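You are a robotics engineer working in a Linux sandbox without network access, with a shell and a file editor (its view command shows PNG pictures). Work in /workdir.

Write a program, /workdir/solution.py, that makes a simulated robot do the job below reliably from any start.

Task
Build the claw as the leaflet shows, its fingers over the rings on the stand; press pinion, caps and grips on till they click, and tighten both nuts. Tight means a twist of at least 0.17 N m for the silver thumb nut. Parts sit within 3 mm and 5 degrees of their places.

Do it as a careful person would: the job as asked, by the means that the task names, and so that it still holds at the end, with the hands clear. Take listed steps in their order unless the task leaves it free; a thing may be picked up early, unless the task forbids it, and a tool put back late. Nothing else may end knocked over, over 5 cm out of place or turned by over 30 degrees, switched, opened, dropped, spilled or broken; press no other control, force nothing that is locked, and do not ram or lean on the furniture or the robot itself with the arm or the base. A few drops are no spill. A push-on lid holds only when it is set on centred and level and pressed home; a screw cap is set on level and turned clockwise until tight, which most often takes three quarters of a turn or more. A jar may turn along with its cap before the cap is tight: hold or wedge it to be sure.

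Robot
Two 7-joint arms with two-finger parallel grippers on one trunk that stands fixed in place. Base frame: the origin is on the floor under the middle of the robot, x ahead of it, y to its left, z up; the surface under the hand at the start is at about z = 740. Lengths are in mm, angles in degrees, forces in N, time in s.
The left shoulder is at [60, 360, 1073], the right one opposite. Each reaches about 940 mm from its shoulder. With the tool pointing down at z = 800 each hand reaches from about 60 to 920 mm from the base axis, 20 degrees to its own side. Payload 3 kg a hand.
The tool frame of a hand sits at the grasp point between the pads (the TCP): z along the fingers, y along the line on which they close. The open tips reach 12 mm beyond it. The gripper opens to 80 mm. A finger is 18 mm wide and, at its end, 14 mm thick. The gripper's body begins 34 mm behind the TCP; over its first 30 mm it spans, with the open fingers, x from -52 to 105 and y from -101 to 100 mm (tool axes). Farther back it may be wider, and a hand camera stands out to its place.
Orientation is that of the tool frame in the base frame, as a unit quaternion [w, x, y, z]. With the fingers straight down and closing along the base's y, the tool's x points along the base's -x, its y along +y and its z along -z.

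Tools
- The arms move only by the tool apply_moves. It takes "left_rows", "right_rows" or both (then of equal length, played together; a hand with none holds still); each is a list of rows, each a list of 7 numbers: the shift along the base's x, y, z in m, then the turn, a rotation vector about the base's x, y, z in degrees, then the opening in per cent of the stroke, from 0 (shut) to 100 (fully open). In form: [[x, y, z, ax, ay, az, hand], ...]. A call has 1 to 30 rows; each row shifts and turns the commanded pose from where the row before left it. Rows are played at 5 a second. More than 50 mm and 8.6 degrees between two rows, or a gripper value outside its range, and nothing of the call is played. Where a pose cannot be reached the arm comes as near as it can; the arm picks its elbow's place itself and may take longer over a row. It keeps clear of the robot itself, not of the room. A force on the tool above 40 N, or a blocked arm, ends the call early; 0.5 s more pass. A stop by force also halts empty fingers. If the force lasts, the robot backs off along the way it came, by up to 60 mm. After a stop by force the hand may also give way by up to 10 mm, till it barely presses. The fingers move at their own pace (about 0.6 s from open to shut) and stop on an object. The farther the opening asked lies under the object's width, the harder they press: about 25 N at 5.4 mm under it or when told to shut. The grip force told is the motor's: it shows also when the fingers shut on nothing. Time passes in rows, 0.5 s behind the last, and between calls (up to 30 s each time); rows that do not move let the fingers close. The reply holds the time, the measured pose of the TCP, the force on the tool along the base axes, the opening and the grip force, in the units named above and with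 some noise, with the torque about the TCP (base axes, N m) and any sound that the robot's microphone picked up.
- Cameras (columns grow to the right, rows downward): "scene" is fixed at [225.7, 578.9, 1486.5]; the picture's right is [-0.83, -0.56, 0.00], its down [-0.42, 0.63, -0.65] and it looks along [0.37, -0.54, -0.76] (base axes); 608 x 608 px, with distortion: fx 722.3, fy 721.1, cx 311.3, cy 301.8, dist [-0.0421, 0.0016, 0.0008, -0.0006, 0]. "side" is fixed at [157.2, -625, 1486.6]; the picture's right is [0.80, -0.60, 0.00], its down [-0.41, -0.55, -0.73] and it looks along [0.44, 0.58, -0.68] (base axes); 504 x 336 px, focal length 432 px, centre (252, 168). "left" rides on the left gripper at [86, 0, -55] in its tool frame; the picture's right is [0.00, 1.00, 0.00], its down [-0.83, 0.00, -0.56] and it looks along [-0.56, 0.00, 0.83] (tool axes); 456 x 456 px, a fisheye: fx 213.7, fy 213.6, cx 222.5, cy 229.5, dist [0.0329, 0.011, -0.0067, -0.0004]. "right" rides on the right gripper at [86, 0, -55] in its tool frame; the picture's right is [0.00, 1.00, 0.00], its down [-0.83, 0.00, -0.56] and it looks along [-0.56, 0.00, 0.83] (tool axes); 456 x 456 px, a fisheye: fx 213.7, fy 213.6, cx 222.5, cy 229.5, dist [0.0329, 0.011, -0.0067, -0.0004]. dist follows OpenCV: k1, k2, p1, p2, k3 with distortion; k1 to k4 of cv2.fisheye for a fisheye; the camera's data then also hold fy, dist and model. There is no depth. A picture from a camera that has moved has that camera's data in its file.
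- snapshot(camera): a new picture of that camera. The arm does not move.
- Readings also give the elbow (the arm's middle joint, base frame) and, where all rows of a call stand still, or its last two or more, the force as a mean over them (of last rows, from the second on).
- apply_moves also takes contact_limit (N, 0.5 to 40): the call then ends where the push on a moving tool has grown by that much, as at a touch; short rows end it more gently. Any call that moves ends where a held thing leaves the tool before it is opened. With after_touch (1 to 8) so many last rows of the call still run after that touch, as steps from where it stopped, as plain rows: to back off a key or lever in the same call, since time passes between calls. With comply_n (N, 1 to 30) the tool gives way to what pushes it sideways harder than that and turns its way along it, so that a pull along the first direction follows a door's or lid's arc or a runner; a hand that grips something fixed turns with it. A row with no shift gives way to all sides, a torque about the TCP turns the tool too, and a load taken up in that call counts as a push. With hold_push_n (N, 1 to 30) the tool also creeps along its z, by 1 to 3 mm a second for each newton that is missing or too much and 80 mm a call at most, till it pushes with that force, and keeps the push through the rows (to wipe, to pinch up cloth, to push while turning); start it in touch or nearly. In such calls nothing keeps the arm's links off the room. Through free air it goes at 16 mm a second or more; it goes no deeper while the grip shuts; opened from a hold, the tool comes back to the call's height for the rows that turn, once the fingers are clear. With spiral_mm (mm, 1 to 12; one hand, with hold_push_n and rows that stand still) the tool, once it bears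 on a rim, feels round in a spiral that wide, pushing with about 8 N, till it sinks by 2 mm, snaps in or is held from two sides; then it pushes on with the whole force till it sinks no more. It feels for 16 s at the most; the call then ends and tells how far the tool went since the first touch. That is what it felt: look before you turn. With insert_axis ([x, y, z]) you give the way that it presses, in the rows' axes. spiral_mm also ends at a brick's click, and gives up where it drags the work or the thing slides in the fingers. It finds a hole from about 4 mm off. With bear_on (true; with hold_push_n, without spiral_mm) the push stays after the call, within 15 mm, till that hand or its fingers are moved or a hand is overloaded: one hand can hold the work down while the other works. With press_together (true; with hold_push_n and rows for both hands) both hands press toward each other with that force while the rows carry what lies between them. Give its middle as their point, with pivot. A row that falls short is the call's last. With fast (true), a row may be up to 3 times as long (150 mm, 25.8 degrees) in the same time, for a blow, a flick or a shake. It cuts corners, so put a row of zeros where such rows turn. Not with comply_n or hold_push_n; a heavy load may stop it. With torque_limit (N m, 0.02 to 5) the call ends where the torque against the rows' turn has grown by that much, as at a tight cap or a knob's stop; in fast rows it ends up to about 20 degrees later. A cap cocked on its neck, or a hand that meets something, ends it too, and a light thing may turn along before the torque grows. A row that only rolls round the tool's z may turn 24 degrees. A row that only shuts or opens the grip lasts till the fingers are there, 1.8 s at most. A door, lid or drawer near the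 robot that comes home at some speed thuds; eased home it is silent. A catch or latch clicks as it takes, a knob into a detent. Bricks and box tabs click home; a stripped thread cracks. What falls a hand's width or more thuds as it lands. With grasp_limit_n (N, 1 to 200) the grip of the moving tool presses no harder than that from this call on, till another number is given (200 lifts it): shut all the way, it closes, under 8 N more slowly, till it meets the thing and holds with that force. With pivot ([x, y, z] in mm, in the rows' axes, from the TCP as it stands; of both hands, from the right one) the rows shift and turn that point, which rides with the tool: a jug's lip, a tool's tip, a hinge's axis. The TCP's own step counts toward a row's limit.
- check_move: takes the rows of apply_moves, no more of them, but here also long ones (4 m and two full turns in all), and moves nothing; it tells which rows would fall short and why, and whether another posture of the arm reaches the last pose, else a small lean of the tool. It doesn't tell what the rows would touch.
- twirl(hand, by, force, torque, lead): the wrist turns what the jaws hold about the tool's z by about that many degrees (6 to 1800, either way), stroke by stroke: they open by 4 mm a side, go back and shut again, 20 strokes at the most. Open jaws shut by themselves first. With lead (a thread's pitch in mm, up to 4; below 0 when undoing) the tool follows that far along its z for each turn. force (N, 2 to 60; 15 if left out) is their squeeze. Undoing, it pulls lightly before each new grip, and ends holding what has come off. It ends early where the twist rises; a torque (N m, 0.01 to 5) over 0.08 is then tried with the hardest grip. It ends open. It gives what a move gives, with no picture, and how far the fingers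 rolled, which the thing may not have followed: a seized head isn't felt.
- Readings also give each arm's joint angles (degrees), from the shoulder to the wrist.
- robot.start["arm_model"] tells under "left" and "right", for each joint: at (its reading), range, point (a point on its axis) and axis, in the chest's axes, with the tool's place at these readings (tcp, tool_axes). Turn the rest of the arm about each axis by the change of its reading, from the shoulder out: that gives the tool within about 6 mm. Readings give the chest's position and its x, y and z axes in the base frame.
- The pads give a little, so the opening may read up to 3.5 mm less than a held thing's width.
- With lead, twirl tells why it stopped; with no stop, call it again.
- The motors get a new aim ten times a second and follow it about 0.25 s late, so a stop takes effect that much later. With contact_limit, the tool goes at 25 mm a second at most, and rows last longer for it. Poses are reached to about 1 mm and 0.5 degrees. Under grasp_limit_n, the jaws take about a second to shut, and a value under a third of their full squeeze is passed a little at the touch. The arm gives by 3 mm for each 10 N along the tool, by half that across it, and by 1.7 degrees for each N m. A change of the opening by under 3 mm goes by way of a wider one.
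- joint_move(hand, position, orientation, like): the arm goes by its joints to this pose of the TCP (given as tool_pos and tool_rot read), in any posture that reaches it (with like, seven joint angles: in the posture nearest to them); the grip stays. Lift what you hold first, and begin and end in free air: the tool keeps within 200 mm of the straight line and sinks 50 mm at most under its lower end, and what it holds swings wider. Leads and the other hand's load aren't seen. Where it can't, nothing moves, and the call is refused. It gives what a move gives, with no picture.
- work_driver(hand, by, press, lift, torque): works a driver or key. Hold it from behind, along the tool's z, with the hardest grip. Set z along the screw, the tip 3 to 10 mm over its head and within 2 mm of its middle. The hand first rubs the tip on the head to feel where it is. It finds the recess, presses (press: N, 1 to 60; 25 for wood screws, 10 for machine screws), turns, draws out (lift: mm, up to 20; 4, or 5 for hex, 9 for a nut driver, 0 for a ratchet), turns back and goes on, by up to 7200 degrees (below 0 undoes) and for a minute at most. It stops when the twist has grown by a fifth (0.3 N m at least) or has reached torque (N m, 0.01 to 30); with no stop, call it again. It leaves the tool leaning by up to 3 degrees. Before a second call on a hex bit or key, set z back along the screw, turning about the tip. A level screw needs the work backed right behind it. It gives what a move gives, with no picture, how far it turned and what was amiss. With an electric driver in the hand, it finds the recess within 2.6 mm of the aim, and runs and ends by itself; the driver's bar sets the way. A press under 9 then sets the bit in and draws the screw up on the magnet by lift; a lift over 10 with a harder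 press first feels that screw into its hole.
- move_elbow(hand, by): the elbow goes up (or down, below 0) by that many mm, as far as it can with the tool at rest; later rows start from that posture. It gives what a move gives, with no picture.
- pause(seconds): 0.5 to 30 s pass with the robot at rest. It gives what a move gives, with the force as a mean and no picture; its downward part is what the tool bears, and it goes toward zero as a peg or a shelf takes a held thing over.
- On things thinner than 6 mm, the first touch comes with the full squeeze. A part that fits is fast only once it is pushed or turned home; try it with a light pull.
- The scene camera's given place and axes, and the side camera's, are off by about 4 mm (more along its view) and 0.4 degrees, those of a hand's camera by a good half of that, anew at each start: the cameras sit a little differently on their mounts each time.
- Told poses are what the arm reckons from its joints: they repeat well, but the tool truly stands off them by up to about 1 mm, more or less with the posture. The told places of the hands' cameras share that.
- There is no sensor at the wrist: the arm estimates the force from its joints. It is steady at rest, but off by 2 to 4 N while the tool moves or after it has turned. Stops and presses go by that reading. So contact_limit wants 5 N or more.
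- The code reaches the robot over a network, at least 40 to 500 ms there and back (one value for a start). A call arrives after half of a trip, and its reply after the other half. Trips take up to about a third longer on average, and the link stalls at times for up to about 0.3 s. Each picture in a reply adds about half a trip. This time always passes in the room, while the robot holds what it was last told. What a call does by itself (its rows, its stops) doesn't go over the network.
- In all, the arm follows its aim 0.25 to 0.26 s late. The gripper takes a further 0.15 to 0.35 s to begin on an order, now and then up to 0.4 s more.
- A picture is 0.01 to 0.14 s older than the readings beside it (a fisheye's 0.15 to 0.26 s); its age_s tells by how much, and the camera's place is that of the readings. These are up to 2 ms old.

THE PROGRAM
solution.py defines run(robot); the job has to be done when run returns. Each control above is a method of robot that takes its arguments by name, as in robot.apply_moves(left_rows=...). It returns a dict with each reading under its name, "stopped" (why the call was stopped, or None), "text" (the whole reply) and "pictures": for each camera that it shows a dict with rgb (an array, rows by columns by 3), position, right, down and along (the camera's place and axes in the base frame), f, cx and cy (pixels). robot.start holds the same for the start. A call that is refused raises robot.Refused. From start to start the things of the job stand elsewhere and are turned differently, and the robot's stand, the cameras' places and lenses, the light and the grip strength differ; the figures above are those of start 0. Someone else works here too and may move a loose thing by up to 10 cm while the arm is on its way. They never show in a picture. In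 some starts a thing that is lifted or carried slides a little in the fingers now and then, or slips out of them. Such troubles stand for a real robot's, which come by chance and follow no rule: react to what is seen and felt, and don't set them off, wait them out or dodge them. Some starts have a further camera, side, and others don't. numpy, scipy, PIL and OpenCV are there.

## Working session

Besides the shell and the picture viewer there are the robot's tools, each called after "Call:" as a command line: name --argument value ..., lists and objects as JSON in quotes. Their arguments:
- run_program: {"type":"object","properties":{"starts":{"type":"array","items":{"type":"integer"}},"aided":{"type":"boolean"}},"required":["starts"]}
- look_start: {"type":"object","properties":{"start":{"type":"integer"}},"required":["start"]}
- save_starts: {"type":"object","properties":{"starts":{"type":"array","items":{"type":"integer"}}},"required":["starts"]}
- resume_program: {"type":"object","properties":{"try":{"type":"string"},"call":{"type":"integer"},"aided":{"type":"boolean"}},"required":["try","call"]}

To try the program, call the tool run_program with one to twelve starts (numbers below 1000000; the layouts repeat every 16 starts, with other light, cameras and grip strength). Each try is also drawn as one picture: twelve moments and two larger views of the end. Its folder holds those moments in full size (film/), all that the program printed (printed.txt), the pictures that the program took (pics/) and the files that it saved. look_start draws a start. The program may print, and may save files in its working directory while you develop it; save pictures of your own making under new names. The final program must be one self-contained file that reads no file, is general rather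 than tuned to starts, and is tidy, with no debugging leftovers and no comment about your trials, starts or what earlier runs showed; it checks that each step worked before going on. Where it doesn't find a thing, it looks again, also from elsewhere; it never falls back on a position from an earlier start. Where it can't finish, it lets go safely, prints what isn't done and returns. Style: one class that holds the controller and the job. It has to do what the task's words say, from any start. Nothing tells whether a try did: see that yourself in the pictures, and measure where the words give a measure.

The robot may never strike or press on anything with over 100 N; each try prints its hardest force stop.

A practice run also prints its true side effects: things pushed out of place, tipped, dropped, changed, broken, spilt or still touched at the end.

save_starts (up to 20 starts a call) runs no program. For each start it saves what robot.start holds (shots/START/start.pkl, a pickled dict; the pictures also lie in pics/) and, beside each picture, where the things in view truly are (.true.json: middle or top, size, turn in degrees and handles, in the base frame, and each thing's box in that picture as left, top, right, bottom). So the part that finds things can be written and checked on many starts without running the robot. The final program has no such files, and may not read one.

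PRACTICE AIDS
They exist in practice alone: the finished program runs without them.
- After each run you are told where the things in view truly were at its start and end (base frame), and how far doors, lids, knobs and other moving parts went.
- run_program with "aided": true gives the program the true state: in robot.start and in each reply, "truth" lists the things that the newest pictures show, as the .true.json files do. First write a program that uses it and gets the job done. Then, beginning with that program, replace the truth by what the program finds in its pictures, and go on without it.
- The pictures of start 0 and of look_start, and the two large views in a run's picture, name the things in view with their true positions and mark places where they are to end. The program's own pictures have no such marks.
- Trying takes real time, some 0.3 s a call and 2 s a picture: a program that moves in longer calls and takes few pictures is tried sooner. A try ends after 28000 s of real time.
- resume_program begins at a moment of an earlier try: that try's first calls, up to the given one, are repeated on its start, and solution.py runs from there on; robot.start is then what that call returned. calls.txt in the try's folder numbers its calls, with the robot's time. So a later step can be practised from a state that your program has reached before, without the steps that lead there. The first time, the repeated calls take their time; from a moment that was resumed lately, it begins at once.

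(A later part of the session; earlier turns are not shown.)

```bash
cd /workdir && ls -la . src dev runs && wc -l src/*.py
```

```text
.:
total 120
drwxr-xr-x  9 agent agent  4096 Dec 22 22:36 .
drwxr-xr-x 22 root  root   4096 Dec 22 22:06 ..
drwxr-xr-x  2 agent agent  4096 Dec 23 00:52 dev
drwxr-xr-x  2 agent agent  4096 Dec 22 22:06 pics
drwxr-xr-x 35 agent agent  4096 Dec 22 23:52 runs
drwxr-xr-x 18 agent agent  4096 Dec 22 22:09 shots
-rw-r--r--  1 agent agent 75655 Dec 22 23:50 solution.py
drwxr-xr-x  2 agent agent  4096 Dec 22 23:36 src
drwxr-xr-x  3 agent agent  4096 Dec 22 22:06 start0
drwxr-xr-x  2 agent agent  4096 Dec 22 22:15 v

dev:
total 56156
drwxr-xr-x 2 agent agent     4096 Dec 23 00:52 .
drwxr-xr-x 9 agent agent     4096 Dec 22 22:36 ..
-rw-r--r-- 1 agent agent    73925 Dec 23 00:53 _all.py
-rw-r--r-- 1 agent agent      582 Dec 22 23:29 aid.py
-rw-r--r-- 1 agent agent 30310751 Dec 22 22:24 ba.pkl
-rw-r--r-- 1 agent agent     4006 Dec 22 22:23 ba.py
-rw-r--r-- 1 agent agent     1188 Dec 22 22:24 ba2.py
-rw-r--r-- 1 agent agent     3417 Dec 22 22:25 ba3.py
-rw-r--r-- 1 agent agent      397 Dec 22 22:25 ba4.py
-rw-r--r-- 1 agent agent     2021 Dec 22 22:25 ba5.py
-rw-r--r-- 1 agent agent      782 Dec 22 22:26 ba6.py
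-rw-r--r-- 1 agent agent     2142 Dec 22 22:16 base.py
-rw-r--r-- 1 agent agent      461 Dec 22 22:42 build.py
-rw-r--r-- 1 agent agent     3772 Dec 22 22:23 cam.py
-rw-r--r-- 1 agent agent      443 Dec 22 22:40 e0.py
-rw-r--r-- 1 agent agent     5863 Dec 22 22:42 e1.py
-rw-r--r-- 1 agent agent      531 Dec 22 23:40 ed.py
-rw-r--r-- 1 agent agent      740 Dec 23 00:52 feel.py
-rw-r--r-- 1 agent agent     8763 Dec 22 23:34 ff.pkl
-rw-r--r-- 1 agent agent    34912 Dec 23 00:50 hh.pkl
-rwxr-xr-x 1 agent agent      288 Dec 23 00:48 lg.sh
-rw-r--r-- 1 agent agent     3190 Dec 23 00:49 lib.py
-rw-r--r-- 1 agent agent      797 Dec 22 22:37 mm.pkl
-rw-r--r-- 1 agent agent     4117 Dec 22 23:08 mm6.pkl
-rw-r--r-- 1 agent agent    83276 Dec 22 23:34 pp.pkl
-rw-r--r-- 1 agent agent     1089 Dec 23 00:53 q.py
-rw-r--r-- 1 agent agent 26857284 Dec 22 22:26 standcams.pkl
-rw-r--r-- 1 agent agent     1655 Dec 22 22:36 t1.py
-rw-r--r-- 1 agent agent      959 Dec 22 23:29 t2.py
-rw-r--r-- 1 agent agent     1384 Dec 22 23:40 t3.py
-rw-r--r-- 1 agent agent     2422 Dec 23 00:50 tune.py
-rw-r--r-- 1 agent agent     1411 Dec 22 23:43 wrap.py
-rw-r--r-- 1 agent agent      367 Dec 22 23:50 x1.py

runs:
total 140
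drwxr-xr-x 35 agent agent 4096 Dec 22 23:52 .
drwxr-xr-x  9 agent agent 4096 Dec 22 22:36 ..
drwxr-xr-x  4 agent agent 4096 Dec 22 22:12 002_start1
drwxr-xr-x  4 agent agent 4096 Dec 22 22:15 003_start1
drwxr-xr-x  4 agent agent 4096 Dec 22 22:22 004_start12
drwxr-xr-x  4 agent agent 4096 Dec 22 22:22 004_start5
drwxr-xr-x  4 agent agent 4096 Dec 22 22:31 005_start5
drwxr-xr-x  4 agent agent 4096 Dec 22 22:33 006_start0
drwxr-xr-x  4 agent agent 4096 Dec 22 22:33 006_start1
drwxr-xr-x  4 agent agent 4096 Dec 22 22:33 006_start10
drwxr-xr-x  4 agent agent 4096 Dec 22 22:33 006_start11
drwxr-xr-x  4 agent agent 4096 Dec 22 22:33 006_start2
drwxr-xr-x  4 agent agent 4096 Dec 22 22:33 006_start3
drwxr-xr-x  4 agent agent 4096 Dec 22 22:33 006_start4
drwxr-xr-x  4 agent agent 4096 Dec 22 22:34 006_start5
drwxr-xr-x  4 agent agent 4096 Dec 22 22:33 006_start6
drwxr-xr-x  4 agent agent 4096 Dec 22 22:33 006_start7
drwxr-xr-x  4 agent agent 4096 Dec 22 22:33 006_start8
drwxr-xr-x  4 agent agent 4096 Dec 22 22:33 006_start9
drwxr-xr-x  4 agent agent 4096 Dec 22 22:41 007_start1
drwxr-xr-x  4 agent agent 4096 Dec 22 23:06 008_start1
drwxr-xr-x  4 agent agent 4096 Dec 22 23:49 009_start10
drwxr-xr-x  4 agent agent 4096 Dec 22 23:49 009_start7
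drwxr-xr-x  4 agent agent 4096 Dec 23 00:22 010_start0
drwxr-xr-x  4 agent agent 4096 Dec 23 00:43 010_start11
drwxr-xr-x  4 agent agent 4096 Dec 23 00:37 010_start12
drwxr-xr-x  4 agent agent 4096 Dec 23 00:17 010_start13
drwxr-xr-x  4 agent agent 4096 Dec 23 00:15 010_start14
drwxr-xr-x  4 agent agent 4096 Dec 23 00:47 010_start2
drwxr-xr-x  4 agent agent 4096 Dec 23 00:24 010_start3
drwxr-xr-x  4 agent agent 4096 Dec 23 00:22 010_start4
drwxr-xr-x  4 agent agent 4096 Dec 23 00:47 010_start5
drwxr-xr-x  4 agent agent 4096 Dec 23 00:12 010_start6
drwxr-xr-x  4 agent agent 4096 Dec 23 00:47 010_start8
drwxr-xr-x  4 agent agent 4096 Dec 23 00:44 010_start9

src:
total 96
drwxr-xr-x 2 agent agent  4096 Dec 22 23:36 .
drwxr-xr-x 9 agent agent  4096 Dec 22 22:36 ..
-rw-r--r-- 1 agent agent  8981 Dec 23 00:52 a_geometry.py
-rw-r--r-- 1 agent agent  8266 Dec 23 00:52 b_kit.py
-rw-r--r-- 1 agent agent 10867 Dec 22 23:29 c_vision.py
-rw-r--r-- 1 agent agent 12348 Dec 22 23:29 d_table.py
-rw-r--r-- 1 agent agent  7930 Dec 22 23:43 e_robot.py
-rw-r--r-- 1 agent agent 25533 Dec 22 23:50 f_job.py
  208 src/a_geometry.py
  134 src/b_kit.py
  208 src/c_vision.py
  221 src/d_table.py
  165 src/e_robot.py
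  480 src/f_job.py
 1416 total
```

```bash
cd /workdir && cat src/a_geometry.py src/b_kit.py
```

```text
"""Builds the claw kit on its stand in the order of the leaflet.

Every thing is a small solid model whose edges are fitted to the hand cameras' pictures.
Lengths are in mm and angles in degrees; a pose is a 4 x 4 matrix.
"""
from collections import Counter
from functools import cache
from itertools import product
from types import SimpleNamespace

import cv2
import numpy as np
from scipy import ndimage
from scipy.optimize import least_squares
from scipy.spatial import ConvexHull
from scipy.spatial.transform import Rotation


# ---------------------------------------------------------------- poses

def pose(x=0.0, y=0.0, z=0.0, yaw=0.0, pitch=0.0, roll=0.0):
    matrix = twist((x, y, z, 0, 0, yaw))
    return matrix @ twist((0, 0, 0, 0, pitch, 0)) @ twist((0, 0, 0, roll, 0, 0)) if pitch or roll else matrix


def twist(vector):
    """The pose of a shift and a rotation vector."""
    matrix = np.eye(4)
    matrix[:3, :3] = cv2.Rodrigues(np.radians(np.asarray(vector[3:], float)))[0]
    matrix[:3, 3] = vector[:3]
    return matrix


def untwist(matrix):
    return np.r_[matrix[:3, 3], Rotation.from_matrix(matrix[:3, :3]).as_rotvec(degrees=True)]


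def inverse(matrix):
    return np.linalg.inv(matrix)


def apply(matrix, points):
    return np.asarray(points, float) @ matrix[:3, :3].T + matrix[:3, 3]


def heading(matrix):
    return np.degrees(np.arctan2(matrix[1, 0], matrix[0, 0]))


def lean(matrix):
    return np.degrees(np.arccos(np.clip(matrix[2, 2], -1, 1)))


def wrap(angle, period=360.0):
    return (angle + period / 2) % period - period / 2


def unit(vectors):
    return vectors / (np.linalg.norm(vectors, axis=-1, keepdims=True) + 1e-12)


def polar(radius, angle):
    angle = np.radians(angle)
    return np.stack([radius * np.cos(angle), radius * np.sin(angle)], -1)


# ---------------------------------------------------------------- solid models

def arc(x, y, radius, start=0, stop=360):
    count = int(abs(stop - start) / 7.5) + 1
    return polar(radius, np.linspace(start, stop, count, endpoint=stop - start != 360)) + (x, y)


def box(x0, x1, y0, y1, radius=0.0):
    if not radius:
        return np.array([(x1, y1), (x0, y1), (x0, y0), (x1, y0)], float)
    corners = box(x0 + radius, x1 - radius, y0 + radius, y1 - radius)
    return np.vstack([arc(x, y, radius, 90 * i, 90 * i + 90) for i, (x, y) in enumerate(corners)])


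def teeth(radius, angles):
    """The outline of gear teeth of module 2 on this pitch radius."""
    flank = [(-2.3, -1.6), (0, -1.4), (1.9, -0.5), (1.9, 0.5), (0, 1.4), (-2.3, 1.6)]
    return np.array([polar(radius + out, angle + np.degrees(side / (radius + out)))
                     for angle in angles for out, side in flank])


def along(line, step, closed=True):
    """Evenly spread points of a polyline, and its direction at each."""
    line = np.vstack([line, line[:1]]) if closed else np.asarray(line, float)
    sides = np.diff(line, axis=0)
    ends = np.r_[0, np.cumsum(np.linalg.norm(sides, axis=1))]
    count = max(int(ends[-1] / step), 12)
    at = (np.arange(count) + 0.5) * ends[-1] / count
    side = np.searchsorted(ends, at) - 1
    return line[side] + unit(sides)[side] * (at - ends[side])[:, None], unit(sides)[side]


def level(points, z):
    return np.c_[points, np.full(len(points), float(z))]


def prism(outline, low, high, top=1.0, foot=1.0, side=1.0):
    """An upright prism; top, foot and side say how far its edges are trusted in a picture."""
    return SimpleNamespace(outline=outline, low=low, high=high, top=top, foot=foot, side=side)


def mark(line, z, facing=1, ink=0, closed=True):
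    """A line on a level face: the rim of a hole or a label, or a light (1) or dark (-1) stroke."""
    return SimpleNamespace(line=line, z=z, facing=facing, ink=ink, closed=closed)


def solid(prisms, marks=(), step=1.0, cell=0.25):
    """Samples the edges of a model and rasters its footprints."""
    rows = []
    for body in prisms:
        body.points, direction = along(body.outline, step)
        body.normals = direction[:, ::-1] * (1, -1)
        for z, facing, weight in ((body.high, 1, body.top), (body.low, -1, body.foot)):
            if weight:
                rest = np.tile([facing, body.high - body.low, weight, 0], (len(direction), 1))
                rows.append(np.c_[level(body.points, z), level(direction, 0), level(body.normals, 0), rest])
        body.cell, body.corner = cell, body.outline.min(0) - 10
        cells = (body.outline - body.corner) / cell
        inside = np.zeros(tuple((cells.max(0) + 10 / cell).astype(int)), np.uint8)
        cv2.fillPoly(inside, [np.round(cells[:, ::-1] * 16).astype(np.int32)], 1, shift=4)
        body.depth = (ndimage.distance_transform_edt(inside) - ndimage.distance_transform_edt(1 - inside)) * cell
    for item in marks:
        points, direction = along(item.line, step, item.closed)
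        rest = np.tile([0, 0, 0, item.facing, 0, 3 if item.ink else 1, item.ink], (len(points), 1))
        rows.append(np.c_[level(points, item.z), level(direction, 0), rest])
    rows = np.vstack(rows)
    centre = np.average([np.r_[np.argwhere(body.depth > 0).mean(0) * cell + body.corner, (body.low + body.high) / 2]
                         for body in prisms], 0, [(body.depth > 0).sum() * (body.high - body.low) for body in prisms])
    return SimpleNamespace(prisms=prisms, cell=cell, step=step, points=rows[:, :3], tangents=rows[:, 3:6],
                           normals=rows[:, 6:9], facing=rows[:, 9], wall=rows[:, 10], weight=rows[:, 11],
                           ink=rows[:, 12], centre=centre)


def rests(shape, rolls):
    """The poses in which a shape lies still on level ground, its centre over the origin; upright first."""
    faces = ConvexHull(shape.points - shape.centre).equations
    feet = -faces[:, :3] * faces[:, 3:]
    stable = faces[(feet @ faces[:, :3].T + faces[:, 3]).max(1) < 0.02]
    found = [pose(*-shape.centre[:2])]
    for x, y, z, depth in stable[np.argsort(-stable[:, 3])]:
        tip, way = np.degrees(np.arccos(np.clip(-z, -1, 1))), 0 if rolls else np.degrees(np.arctan2(y, x))
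        rest = pose(z=-depth, yaw=way, pitch=tip) @ pose(yaw=-way) @ pose(*-shape.centre)
        if -depth < 22 and all(lean(rest @ inverse(other)) > 12 for other in found):
            found.append(rest)
    return found


def depth_in(body, points):
    """How far points lie within a prism's footprint; below 0 outside it."""
    cells = np.clip((points[..., :2] - body.corner) / body.cell + 0.5, 0, np.array(body.depth.shape) - 1).astype(int)
    return body.depth[cells[..., 0], cells[..., 1]]


def gap(points, things):
    """The least distance, up to 9 mm, from some points to things given as (shape, place); below 0 inside one."""
    least = 9.0
    for shape, place in things:
        local = (points - place[:3, 3]) @ place[:3, :3]
        for body in shape.prisms:
            apart = np.maximum(local[:, 2] - body.high, body.low - local[:, 2])
            near = apart < least
            if near.any():
                least = np.maximum(apart[near], -depth_in(body, local[near])).min(initial=least)
            if least < -3:
                return least
    return least


def covered(shape, points, eye, margin):
    """Which points the shape, grown by the margin, hides from the eye (all in the shape's frame)."""
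    rays = eye - points
    rise = np.where(np.abs(rays[:, 2]) < 1e-6, 1e-6, rays[:, 2])
    hidden = np.zeros(len(points), bool)
    for body in shape.prisms:
        ends = np.clip((np.array([[body.low - margin], [body.high + margin]]) - points[:, 2]) / rise, 0, 1)
        some = np.flatnonzero((ends[0] != ends[1]) & ~hidden)
        share = np.linspace(ends[0, some], ends[1, some], 14)
        hidden[some] = (depth_in(body, points[some] + share[..., None] * rays[some]) > -margin).any(0)
    return hidden


def edges_seen(shape, eye):
    """Points, directions, weights and inks of the edges that show from the eye (in the shape's frame)."""
    rays = eye - shape.points
    face = rays[:, 2] * shape.facing > 0
    slant = (unit(rays) * shape.normals).sum(1)
    wall = shape.wall * slant / np.linalg.norm(rays, axis=1)
    weight = shape.weight * (face | (slant > 0)) * np.where(face & (slant > 0), 0.5, 1)
    weight = weight * np.where((wall > 0.004) & (wall < 0.014), 0.3, 1)
    rows = [np.c_[shape.points, shape.tangents, weight, shape.ink][weight > 0]]
    for body in shape.prisms:
        if body.side:
            front = ((eye[:2] - body.points) * body.normals).sum(1) > 0
            heights = np.arange(body.low + 1, body.high - 0.9, shape.step)
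            for index in np.flatnonzero(front != np.roll(front, 1)):
                x, y = (body.points[index] + body.points[index - 1]) / 2
                rows.append(np.array([[x, y, z, 0, 0, 1, body.side, 0] for z in heights]))
    rows = np.vstack(rows)
    rows = rows[~covered(shape, rows[:, :3], eye, -2 * shape.cell)]
    return rows[:, :3], rows[:, 3:6], rows[:, 6], rows[:, 7]


# ---------------------------------------------------------------- the kit

def holes(places, top, radius=2.75):
    return [mark(arc(x, y, radius), z, facing) for x, y in places for z, facing in ((top, 1), (0, -1))]


def capped(radius, height):
    return solid([prism(arc(0, 0, radius), 0, height - 1.3, top=0.6),
                  prism(arc(0, 0, radius - 1.3), height - 1.3, height, top=0.6, foot=0, side=0)],
                 [mark(arc(0, 0, 2.8), 0, -1)], step=0.7)


def finger(side):
    knee, tip = np.array([64.0, -12.1]), np.array([99.0, -26.9])
    corner = polar(7.04, 73.2)
    outline = np.vstack([arc(0, 0, 7, 79.3, 259.3), knee - corner, arc(*tip, 7, -112.9, 67.1), knee + corner])
    return solid([prism((outline * (1, side))[::side], 0, 8),
                  prism(arc(tip[0], tip[1] * side, 3), 8, 22.5, top=0.3, foot=0.3)],
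                 holes([(0, 0), (38, -7.2 * side)], 8))


def stand():
    deck = np.vstack([arc(80, 48, 10, 0, 90), [(-4, 58)], arc(-40, 40, 6, 108, 180), arc(-42, -3, 4, 180, 270),
                      [(-6.5, -7)], arc(-0.5, -52, 6, 180, 270), arc(80, -48, 10, 270, 360)])
    pivots = [(x, y * side, side) for x, y in ((0, 18.2), (38, 11)) for side in (1, -1)]
    prisms = [prism(deck, -4, -0.3, side=0), prism(box(-76, 166, -76, 76), -48, -35.3, side=0),
              prism(box(127, 153, -46, 46), -35, 7.7, side=0),
              prism(box(-57.6, -11.6, -45.4, -19.4), -32, -16.5, 0, 0, 0)]
    prisms += [prism(arc(x, y, 2.5), 0, 9.4, 0, 0, 0) for x, y, _ in pivots]
    prisms += [prism(arc(x, 0, 2.5), 0, 22, 0, 0, 0) for x in (-36, 56)]
    marks = [mark(polar(np.array([9, 56]), 35 * side) + (x, y), 0, ink=1, closed=False) for x, y, side in pivots]
    marks += [mark(arc(139.75, y, 9.95), 8.05, ink=-1) for y in (19.96, -19.96)]
    return solid(prisms, marks, step=3, cell=0.5)


def tray(*ribs):
    rims = [box(-123, 123, y - 2, y + 2) for y in (-107, 107)] + [box(x - 2, x + 2, -109, 109) for x in (-121, 121)]
    return solid([prism(box(-123, 123, -109, 109, 8), 0, 4, top=0, side=0)] + [prism(rim, 0, 7.9, 0, 0, 0) for rim in rims]
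                 + [prism(box(x - 2.5, x + 2.5, -80, -25), 4, 12, 0, 0, 0) for x in ribs],
                 [mark(box(-123, 123, -109, 109, 8), 7.5)], step=6, cell=0.5)


PIN = prism(arc(50, 0, 2.5), 8, 23.5, top=0.2, foot=0.2, side=0.5)
SHAPES = {
    'servo': solid([prism(box(-20, 20, -10, 10), 0, 30), prism(box(-27, 27, -9, 9), 20.5, 22.5, foot=0.3, side=0),
                    prism(arc(10, 0, 2.9), 30, 36, 0.5, 0.5, 0.5), prism(box(-38, -27, -4, 4), 19, 23, 0, 0, 0)],
                   [mark(box(-17, -4, -8.5, 8.5), 30)]),
    'arm': solid([prism(np.vstack([[(14.07, 6.5)], teeth(18, range(45, 326, 20)), [(14.07, -6.5)],
                                   arc(50, 0, 6.5, -90, 90)]), 0, 8, foot=0.5, side=0), PIN], holes([(0, 0)], 8)),
    'pinion': solid([prism(teeth(10, range(0, 360, 36)), 0, 8, side=0.3), prism(arc(0, 0, 6.8), 8, 15.7, foot=0)],
                    [mark(arc(0, 0, 3), 0, -1)], step=0.7),
    'link': solid([prism(np.vstack([arc(0, 0, 6.5, 90, 270), arc(50, 0, 6.5, -90, 90)]), 0, 8), PIN],
                  holes([(0, 0)], 8)),
    'spacer': solid([prism(arc(0, 0, 6), 0, 10)], holes([(0, 0)], 10), step=0.7),
    'cover': solid([prism(box(-56, 56, -23, 23), 0, 5, side=0)], holes([(-46, 0), (46, 0)], 5), step=1.5),
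    'nut': solid([prism(arc(0, 0, 11.7), 5, 13), prism(arc(0, 0, 5), 0, 5, 0, 0.3, 0)], holes([(0, 0)], 13, 2.6)),
    'left finger': finger(1),
    'right finger': finger(-1),
    'cap': capped(6.5, 11.9),
    'grip': capped(8.5, 18.9),
    'stand': stand(),
    'dark tray': tray(),
    'blue tray': tray(14.6, 70.6),
    'leaflet': solid([prism(np.array([(0, 0), (240, 0), (158, 250)], float), -218, 218)], step=20, cell=1),
}

# Redness, blueness and lightness beside the table's wood, and how far each may stray.
WHITE = (-0.1, 0.14, 0.45), (0.06, 0.07, 0.3)
ORANGE = (0.41, -0.3, -0.08), (0.1, 0.14, 0.4)
COLOURS = {
    'servo': ((-0.3, 0.6, -0.35), (0.12, 0.1, 0.4)), 'link': ((-0.74, 0.16, -0.13), (0.16, 0.09, 0.4)),
    'pinion': ((0.68, 0.2, -0.25), (0.2, 0.12, 0.4)), 'spacer': ((0.06, -0.2, -0.25), (0.09, 0.2, 0.45)),
    'cover': ((0.08, -0.62, -0.03), (0.1, 0.2, 0.4)), 'grip': ((-0.12, 0.27, -0.68), (0.07, 0.08, 0.18)),
    'arm': WHITE, 'nut': WHITE, 'cap': WHITE, 'left finger': ORANGE, 'right finger': ORANGE,
    'stand': ((-0.14, 0.23, -0.33), (0.06, 0.07, 0.22)), 'dark tray': ((-0.12, 0.24, -0.52), (0.06, 0.08, 0.2)),
    'blue tray': ((-0.32, 0.39, -0.14), (0.08, 0.09, 0.35)),
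}
# The turn after which a part looks the same again.
PERIODS = dict.fromkeys(SHAPES, 360) | {'cover': 180, 'pinion': 36, 'spacer': 0, 'nut': 0, 'cap': 0, 'grip': 0}


def hold(x, y, width, low, high, yaw=0.0, cost=0.0):
    """A spot for the jaws on a part, between two heights; yaw None is round, and cost None not good for fitting."""
    return SimpleNamespace(x=x, y=y, width=width, low=low, high=high, yaw=yaw, cost=cost)


def finger_holds(side):
    return ([hold(x, -0.189 * x * side, 14, 1.3, 8, -10.7 * side, cost)
             for x, cost in ((50, 0), (58, 1), (42, 2), (30, None), (18, None), (6, None))]
            + [hold(x, (15 - 0.423 * x) * side, 14, 1.3, 8, -22.9 * side, None) for x in (76, 90)]
            + [hold(99, -26.9 * side, 6, 10, 23, None, None)])


PIN_HOLD = hold(50, 0, 5, 10, 24, None, None)
HOLDS = {
    'servo': [hold(13, 0, 20, 21, 30)] + [hold(x, 0, 20, 16, 30, 0, None) for x in (0, -8, 8, -15, 15)]
    + [hold(10, 0, 6, 31.3, 36, None, None)],
    'arm': [hold(x, 0, 13, 1.3, 8, 0, cost) for x, cost in ((31, 0), (37, 2), (44, 5))]
    + [hold(0, 0, 40, 1.3, 8, yaw, None) for yaw in (-5, 15, -25)] + [PIN_HOLD],
    'link': [hold(x, 0, 13, 1.3, 8, 0, abs(x - 36) / 5) for x in (36, 30, 42, 24, 16, 8)] + [PIN_HOLD],
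    'cover': [hold(x, 0, 46, -0.8, 5, 0, abs(x) / 4) for x in (0, -12, 12)],
    'left finger': finger_holds(1), 'right finger': finger_holds(-1),
    'pinion': [hold(0, 0, 14, 9.2, 16, None), hold(0, 0, 24, 1.3, 8, None, None)],
    'spacer': [hold(0, 0, 12, 4.7, 10, None), hold(0, 0, 12, 1.3, 10, None, None)],
    'nut': [hold(0, 0, 24, 3, 13, None)], 'cap': [hold(0, 0, 13, 2.5, 11.5, None)],
    'grip': [hold(0, 0, 17, 4.7, 19, None)],
}
RESTS = {kind: rests(SHAPES[kind], PERIODS[kind] < 180) for kind in HOLDS}
# How far above its place a part meets what it goes on.
ENTRIES = {'servo': 15, 'arm': 9.5, 'pinion': 8, 'link': 9.5, 'spacer': 22, 'cover': 12, 'nut': 7,
           'left finger': 16, 'right finger': 16, 'cap': 8, 'grip': 15}
# How far a part that is in place may shift and turn, and the parts whose play moves the place of another.
PLAY = dict.fromkeys(HOLDS, (0.5, 0.5)) | {'arm': (0.15, 4), 'link': (0.15, 4), 'pinion': (0.3, 4), 'servo': (0.4, 1),
                                           'left finger': (2, 1.5), 'right finger': (2, 1.5)}
SUPPORTS = {'arm': ['arm'], 'pinion': ['servo', 'arm'], 'left finger': ['arm', 'link'], 'right finger': ['arm', 'link'],
            'cap': ['left finger', 'right finger'], 'grip': ['left finger', 'right finger']}
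PRESSED = 'pinion', 'cap', 'grip'
# A spacer is let go this far above its place, since the fingers have no room beside it there.
DROPS = {'spacer': 4.5}
# Where a part that does not go on is tried next: ahead of the aim, beside it, and turned by so many of its steps.
FEELS = [(0, 0, 0), (0.9, 0, 1), (-0.9, 0, -1), (0, 0.8, -0.5), (0, -0.8, 0.5)]
TURNS = {'pinion': 6, 'arm': 1.5}

# The leaflet's steps: each part and its place on the stand.
LEAFLET = [('servo', pose(-34.6, -32.4, -31)), ('arm', pose(0, 18.2, 0, 35)), ('arm', pose(0, -18.2, 0, -35)),
           ('pinion', pose(-24.6, -32.4, 0, 12)), ('link', pose(38, 11, 0, 35)), ('link', pose(38, -11, 0, -35)),
           ('spacer', pose(56, 0, 0)), ('spacer', pose(-36, 0, 0)), ('cover', pose(10, 0, 10)),
           ('nut', pose(-36, 0, 15)), ('nut', pose(56, 0, 15)),
           ('left finger', pose(40.96, 46.88, 8)), ('right finger', pose(40.96, -46.88, 8)),
           ('cap', pose(78.96, 39.68, 16)), ('cap', pose(78.96, -39.68, 16)),
           ('cap', pose(40.96, 46.88, 16)), ('cap', pose(40.96, -46.88, 16)),
           ('grip', pose(139.96, 19.98, 16)), ('grip', pose(139.96, -19.98, 16))]
```

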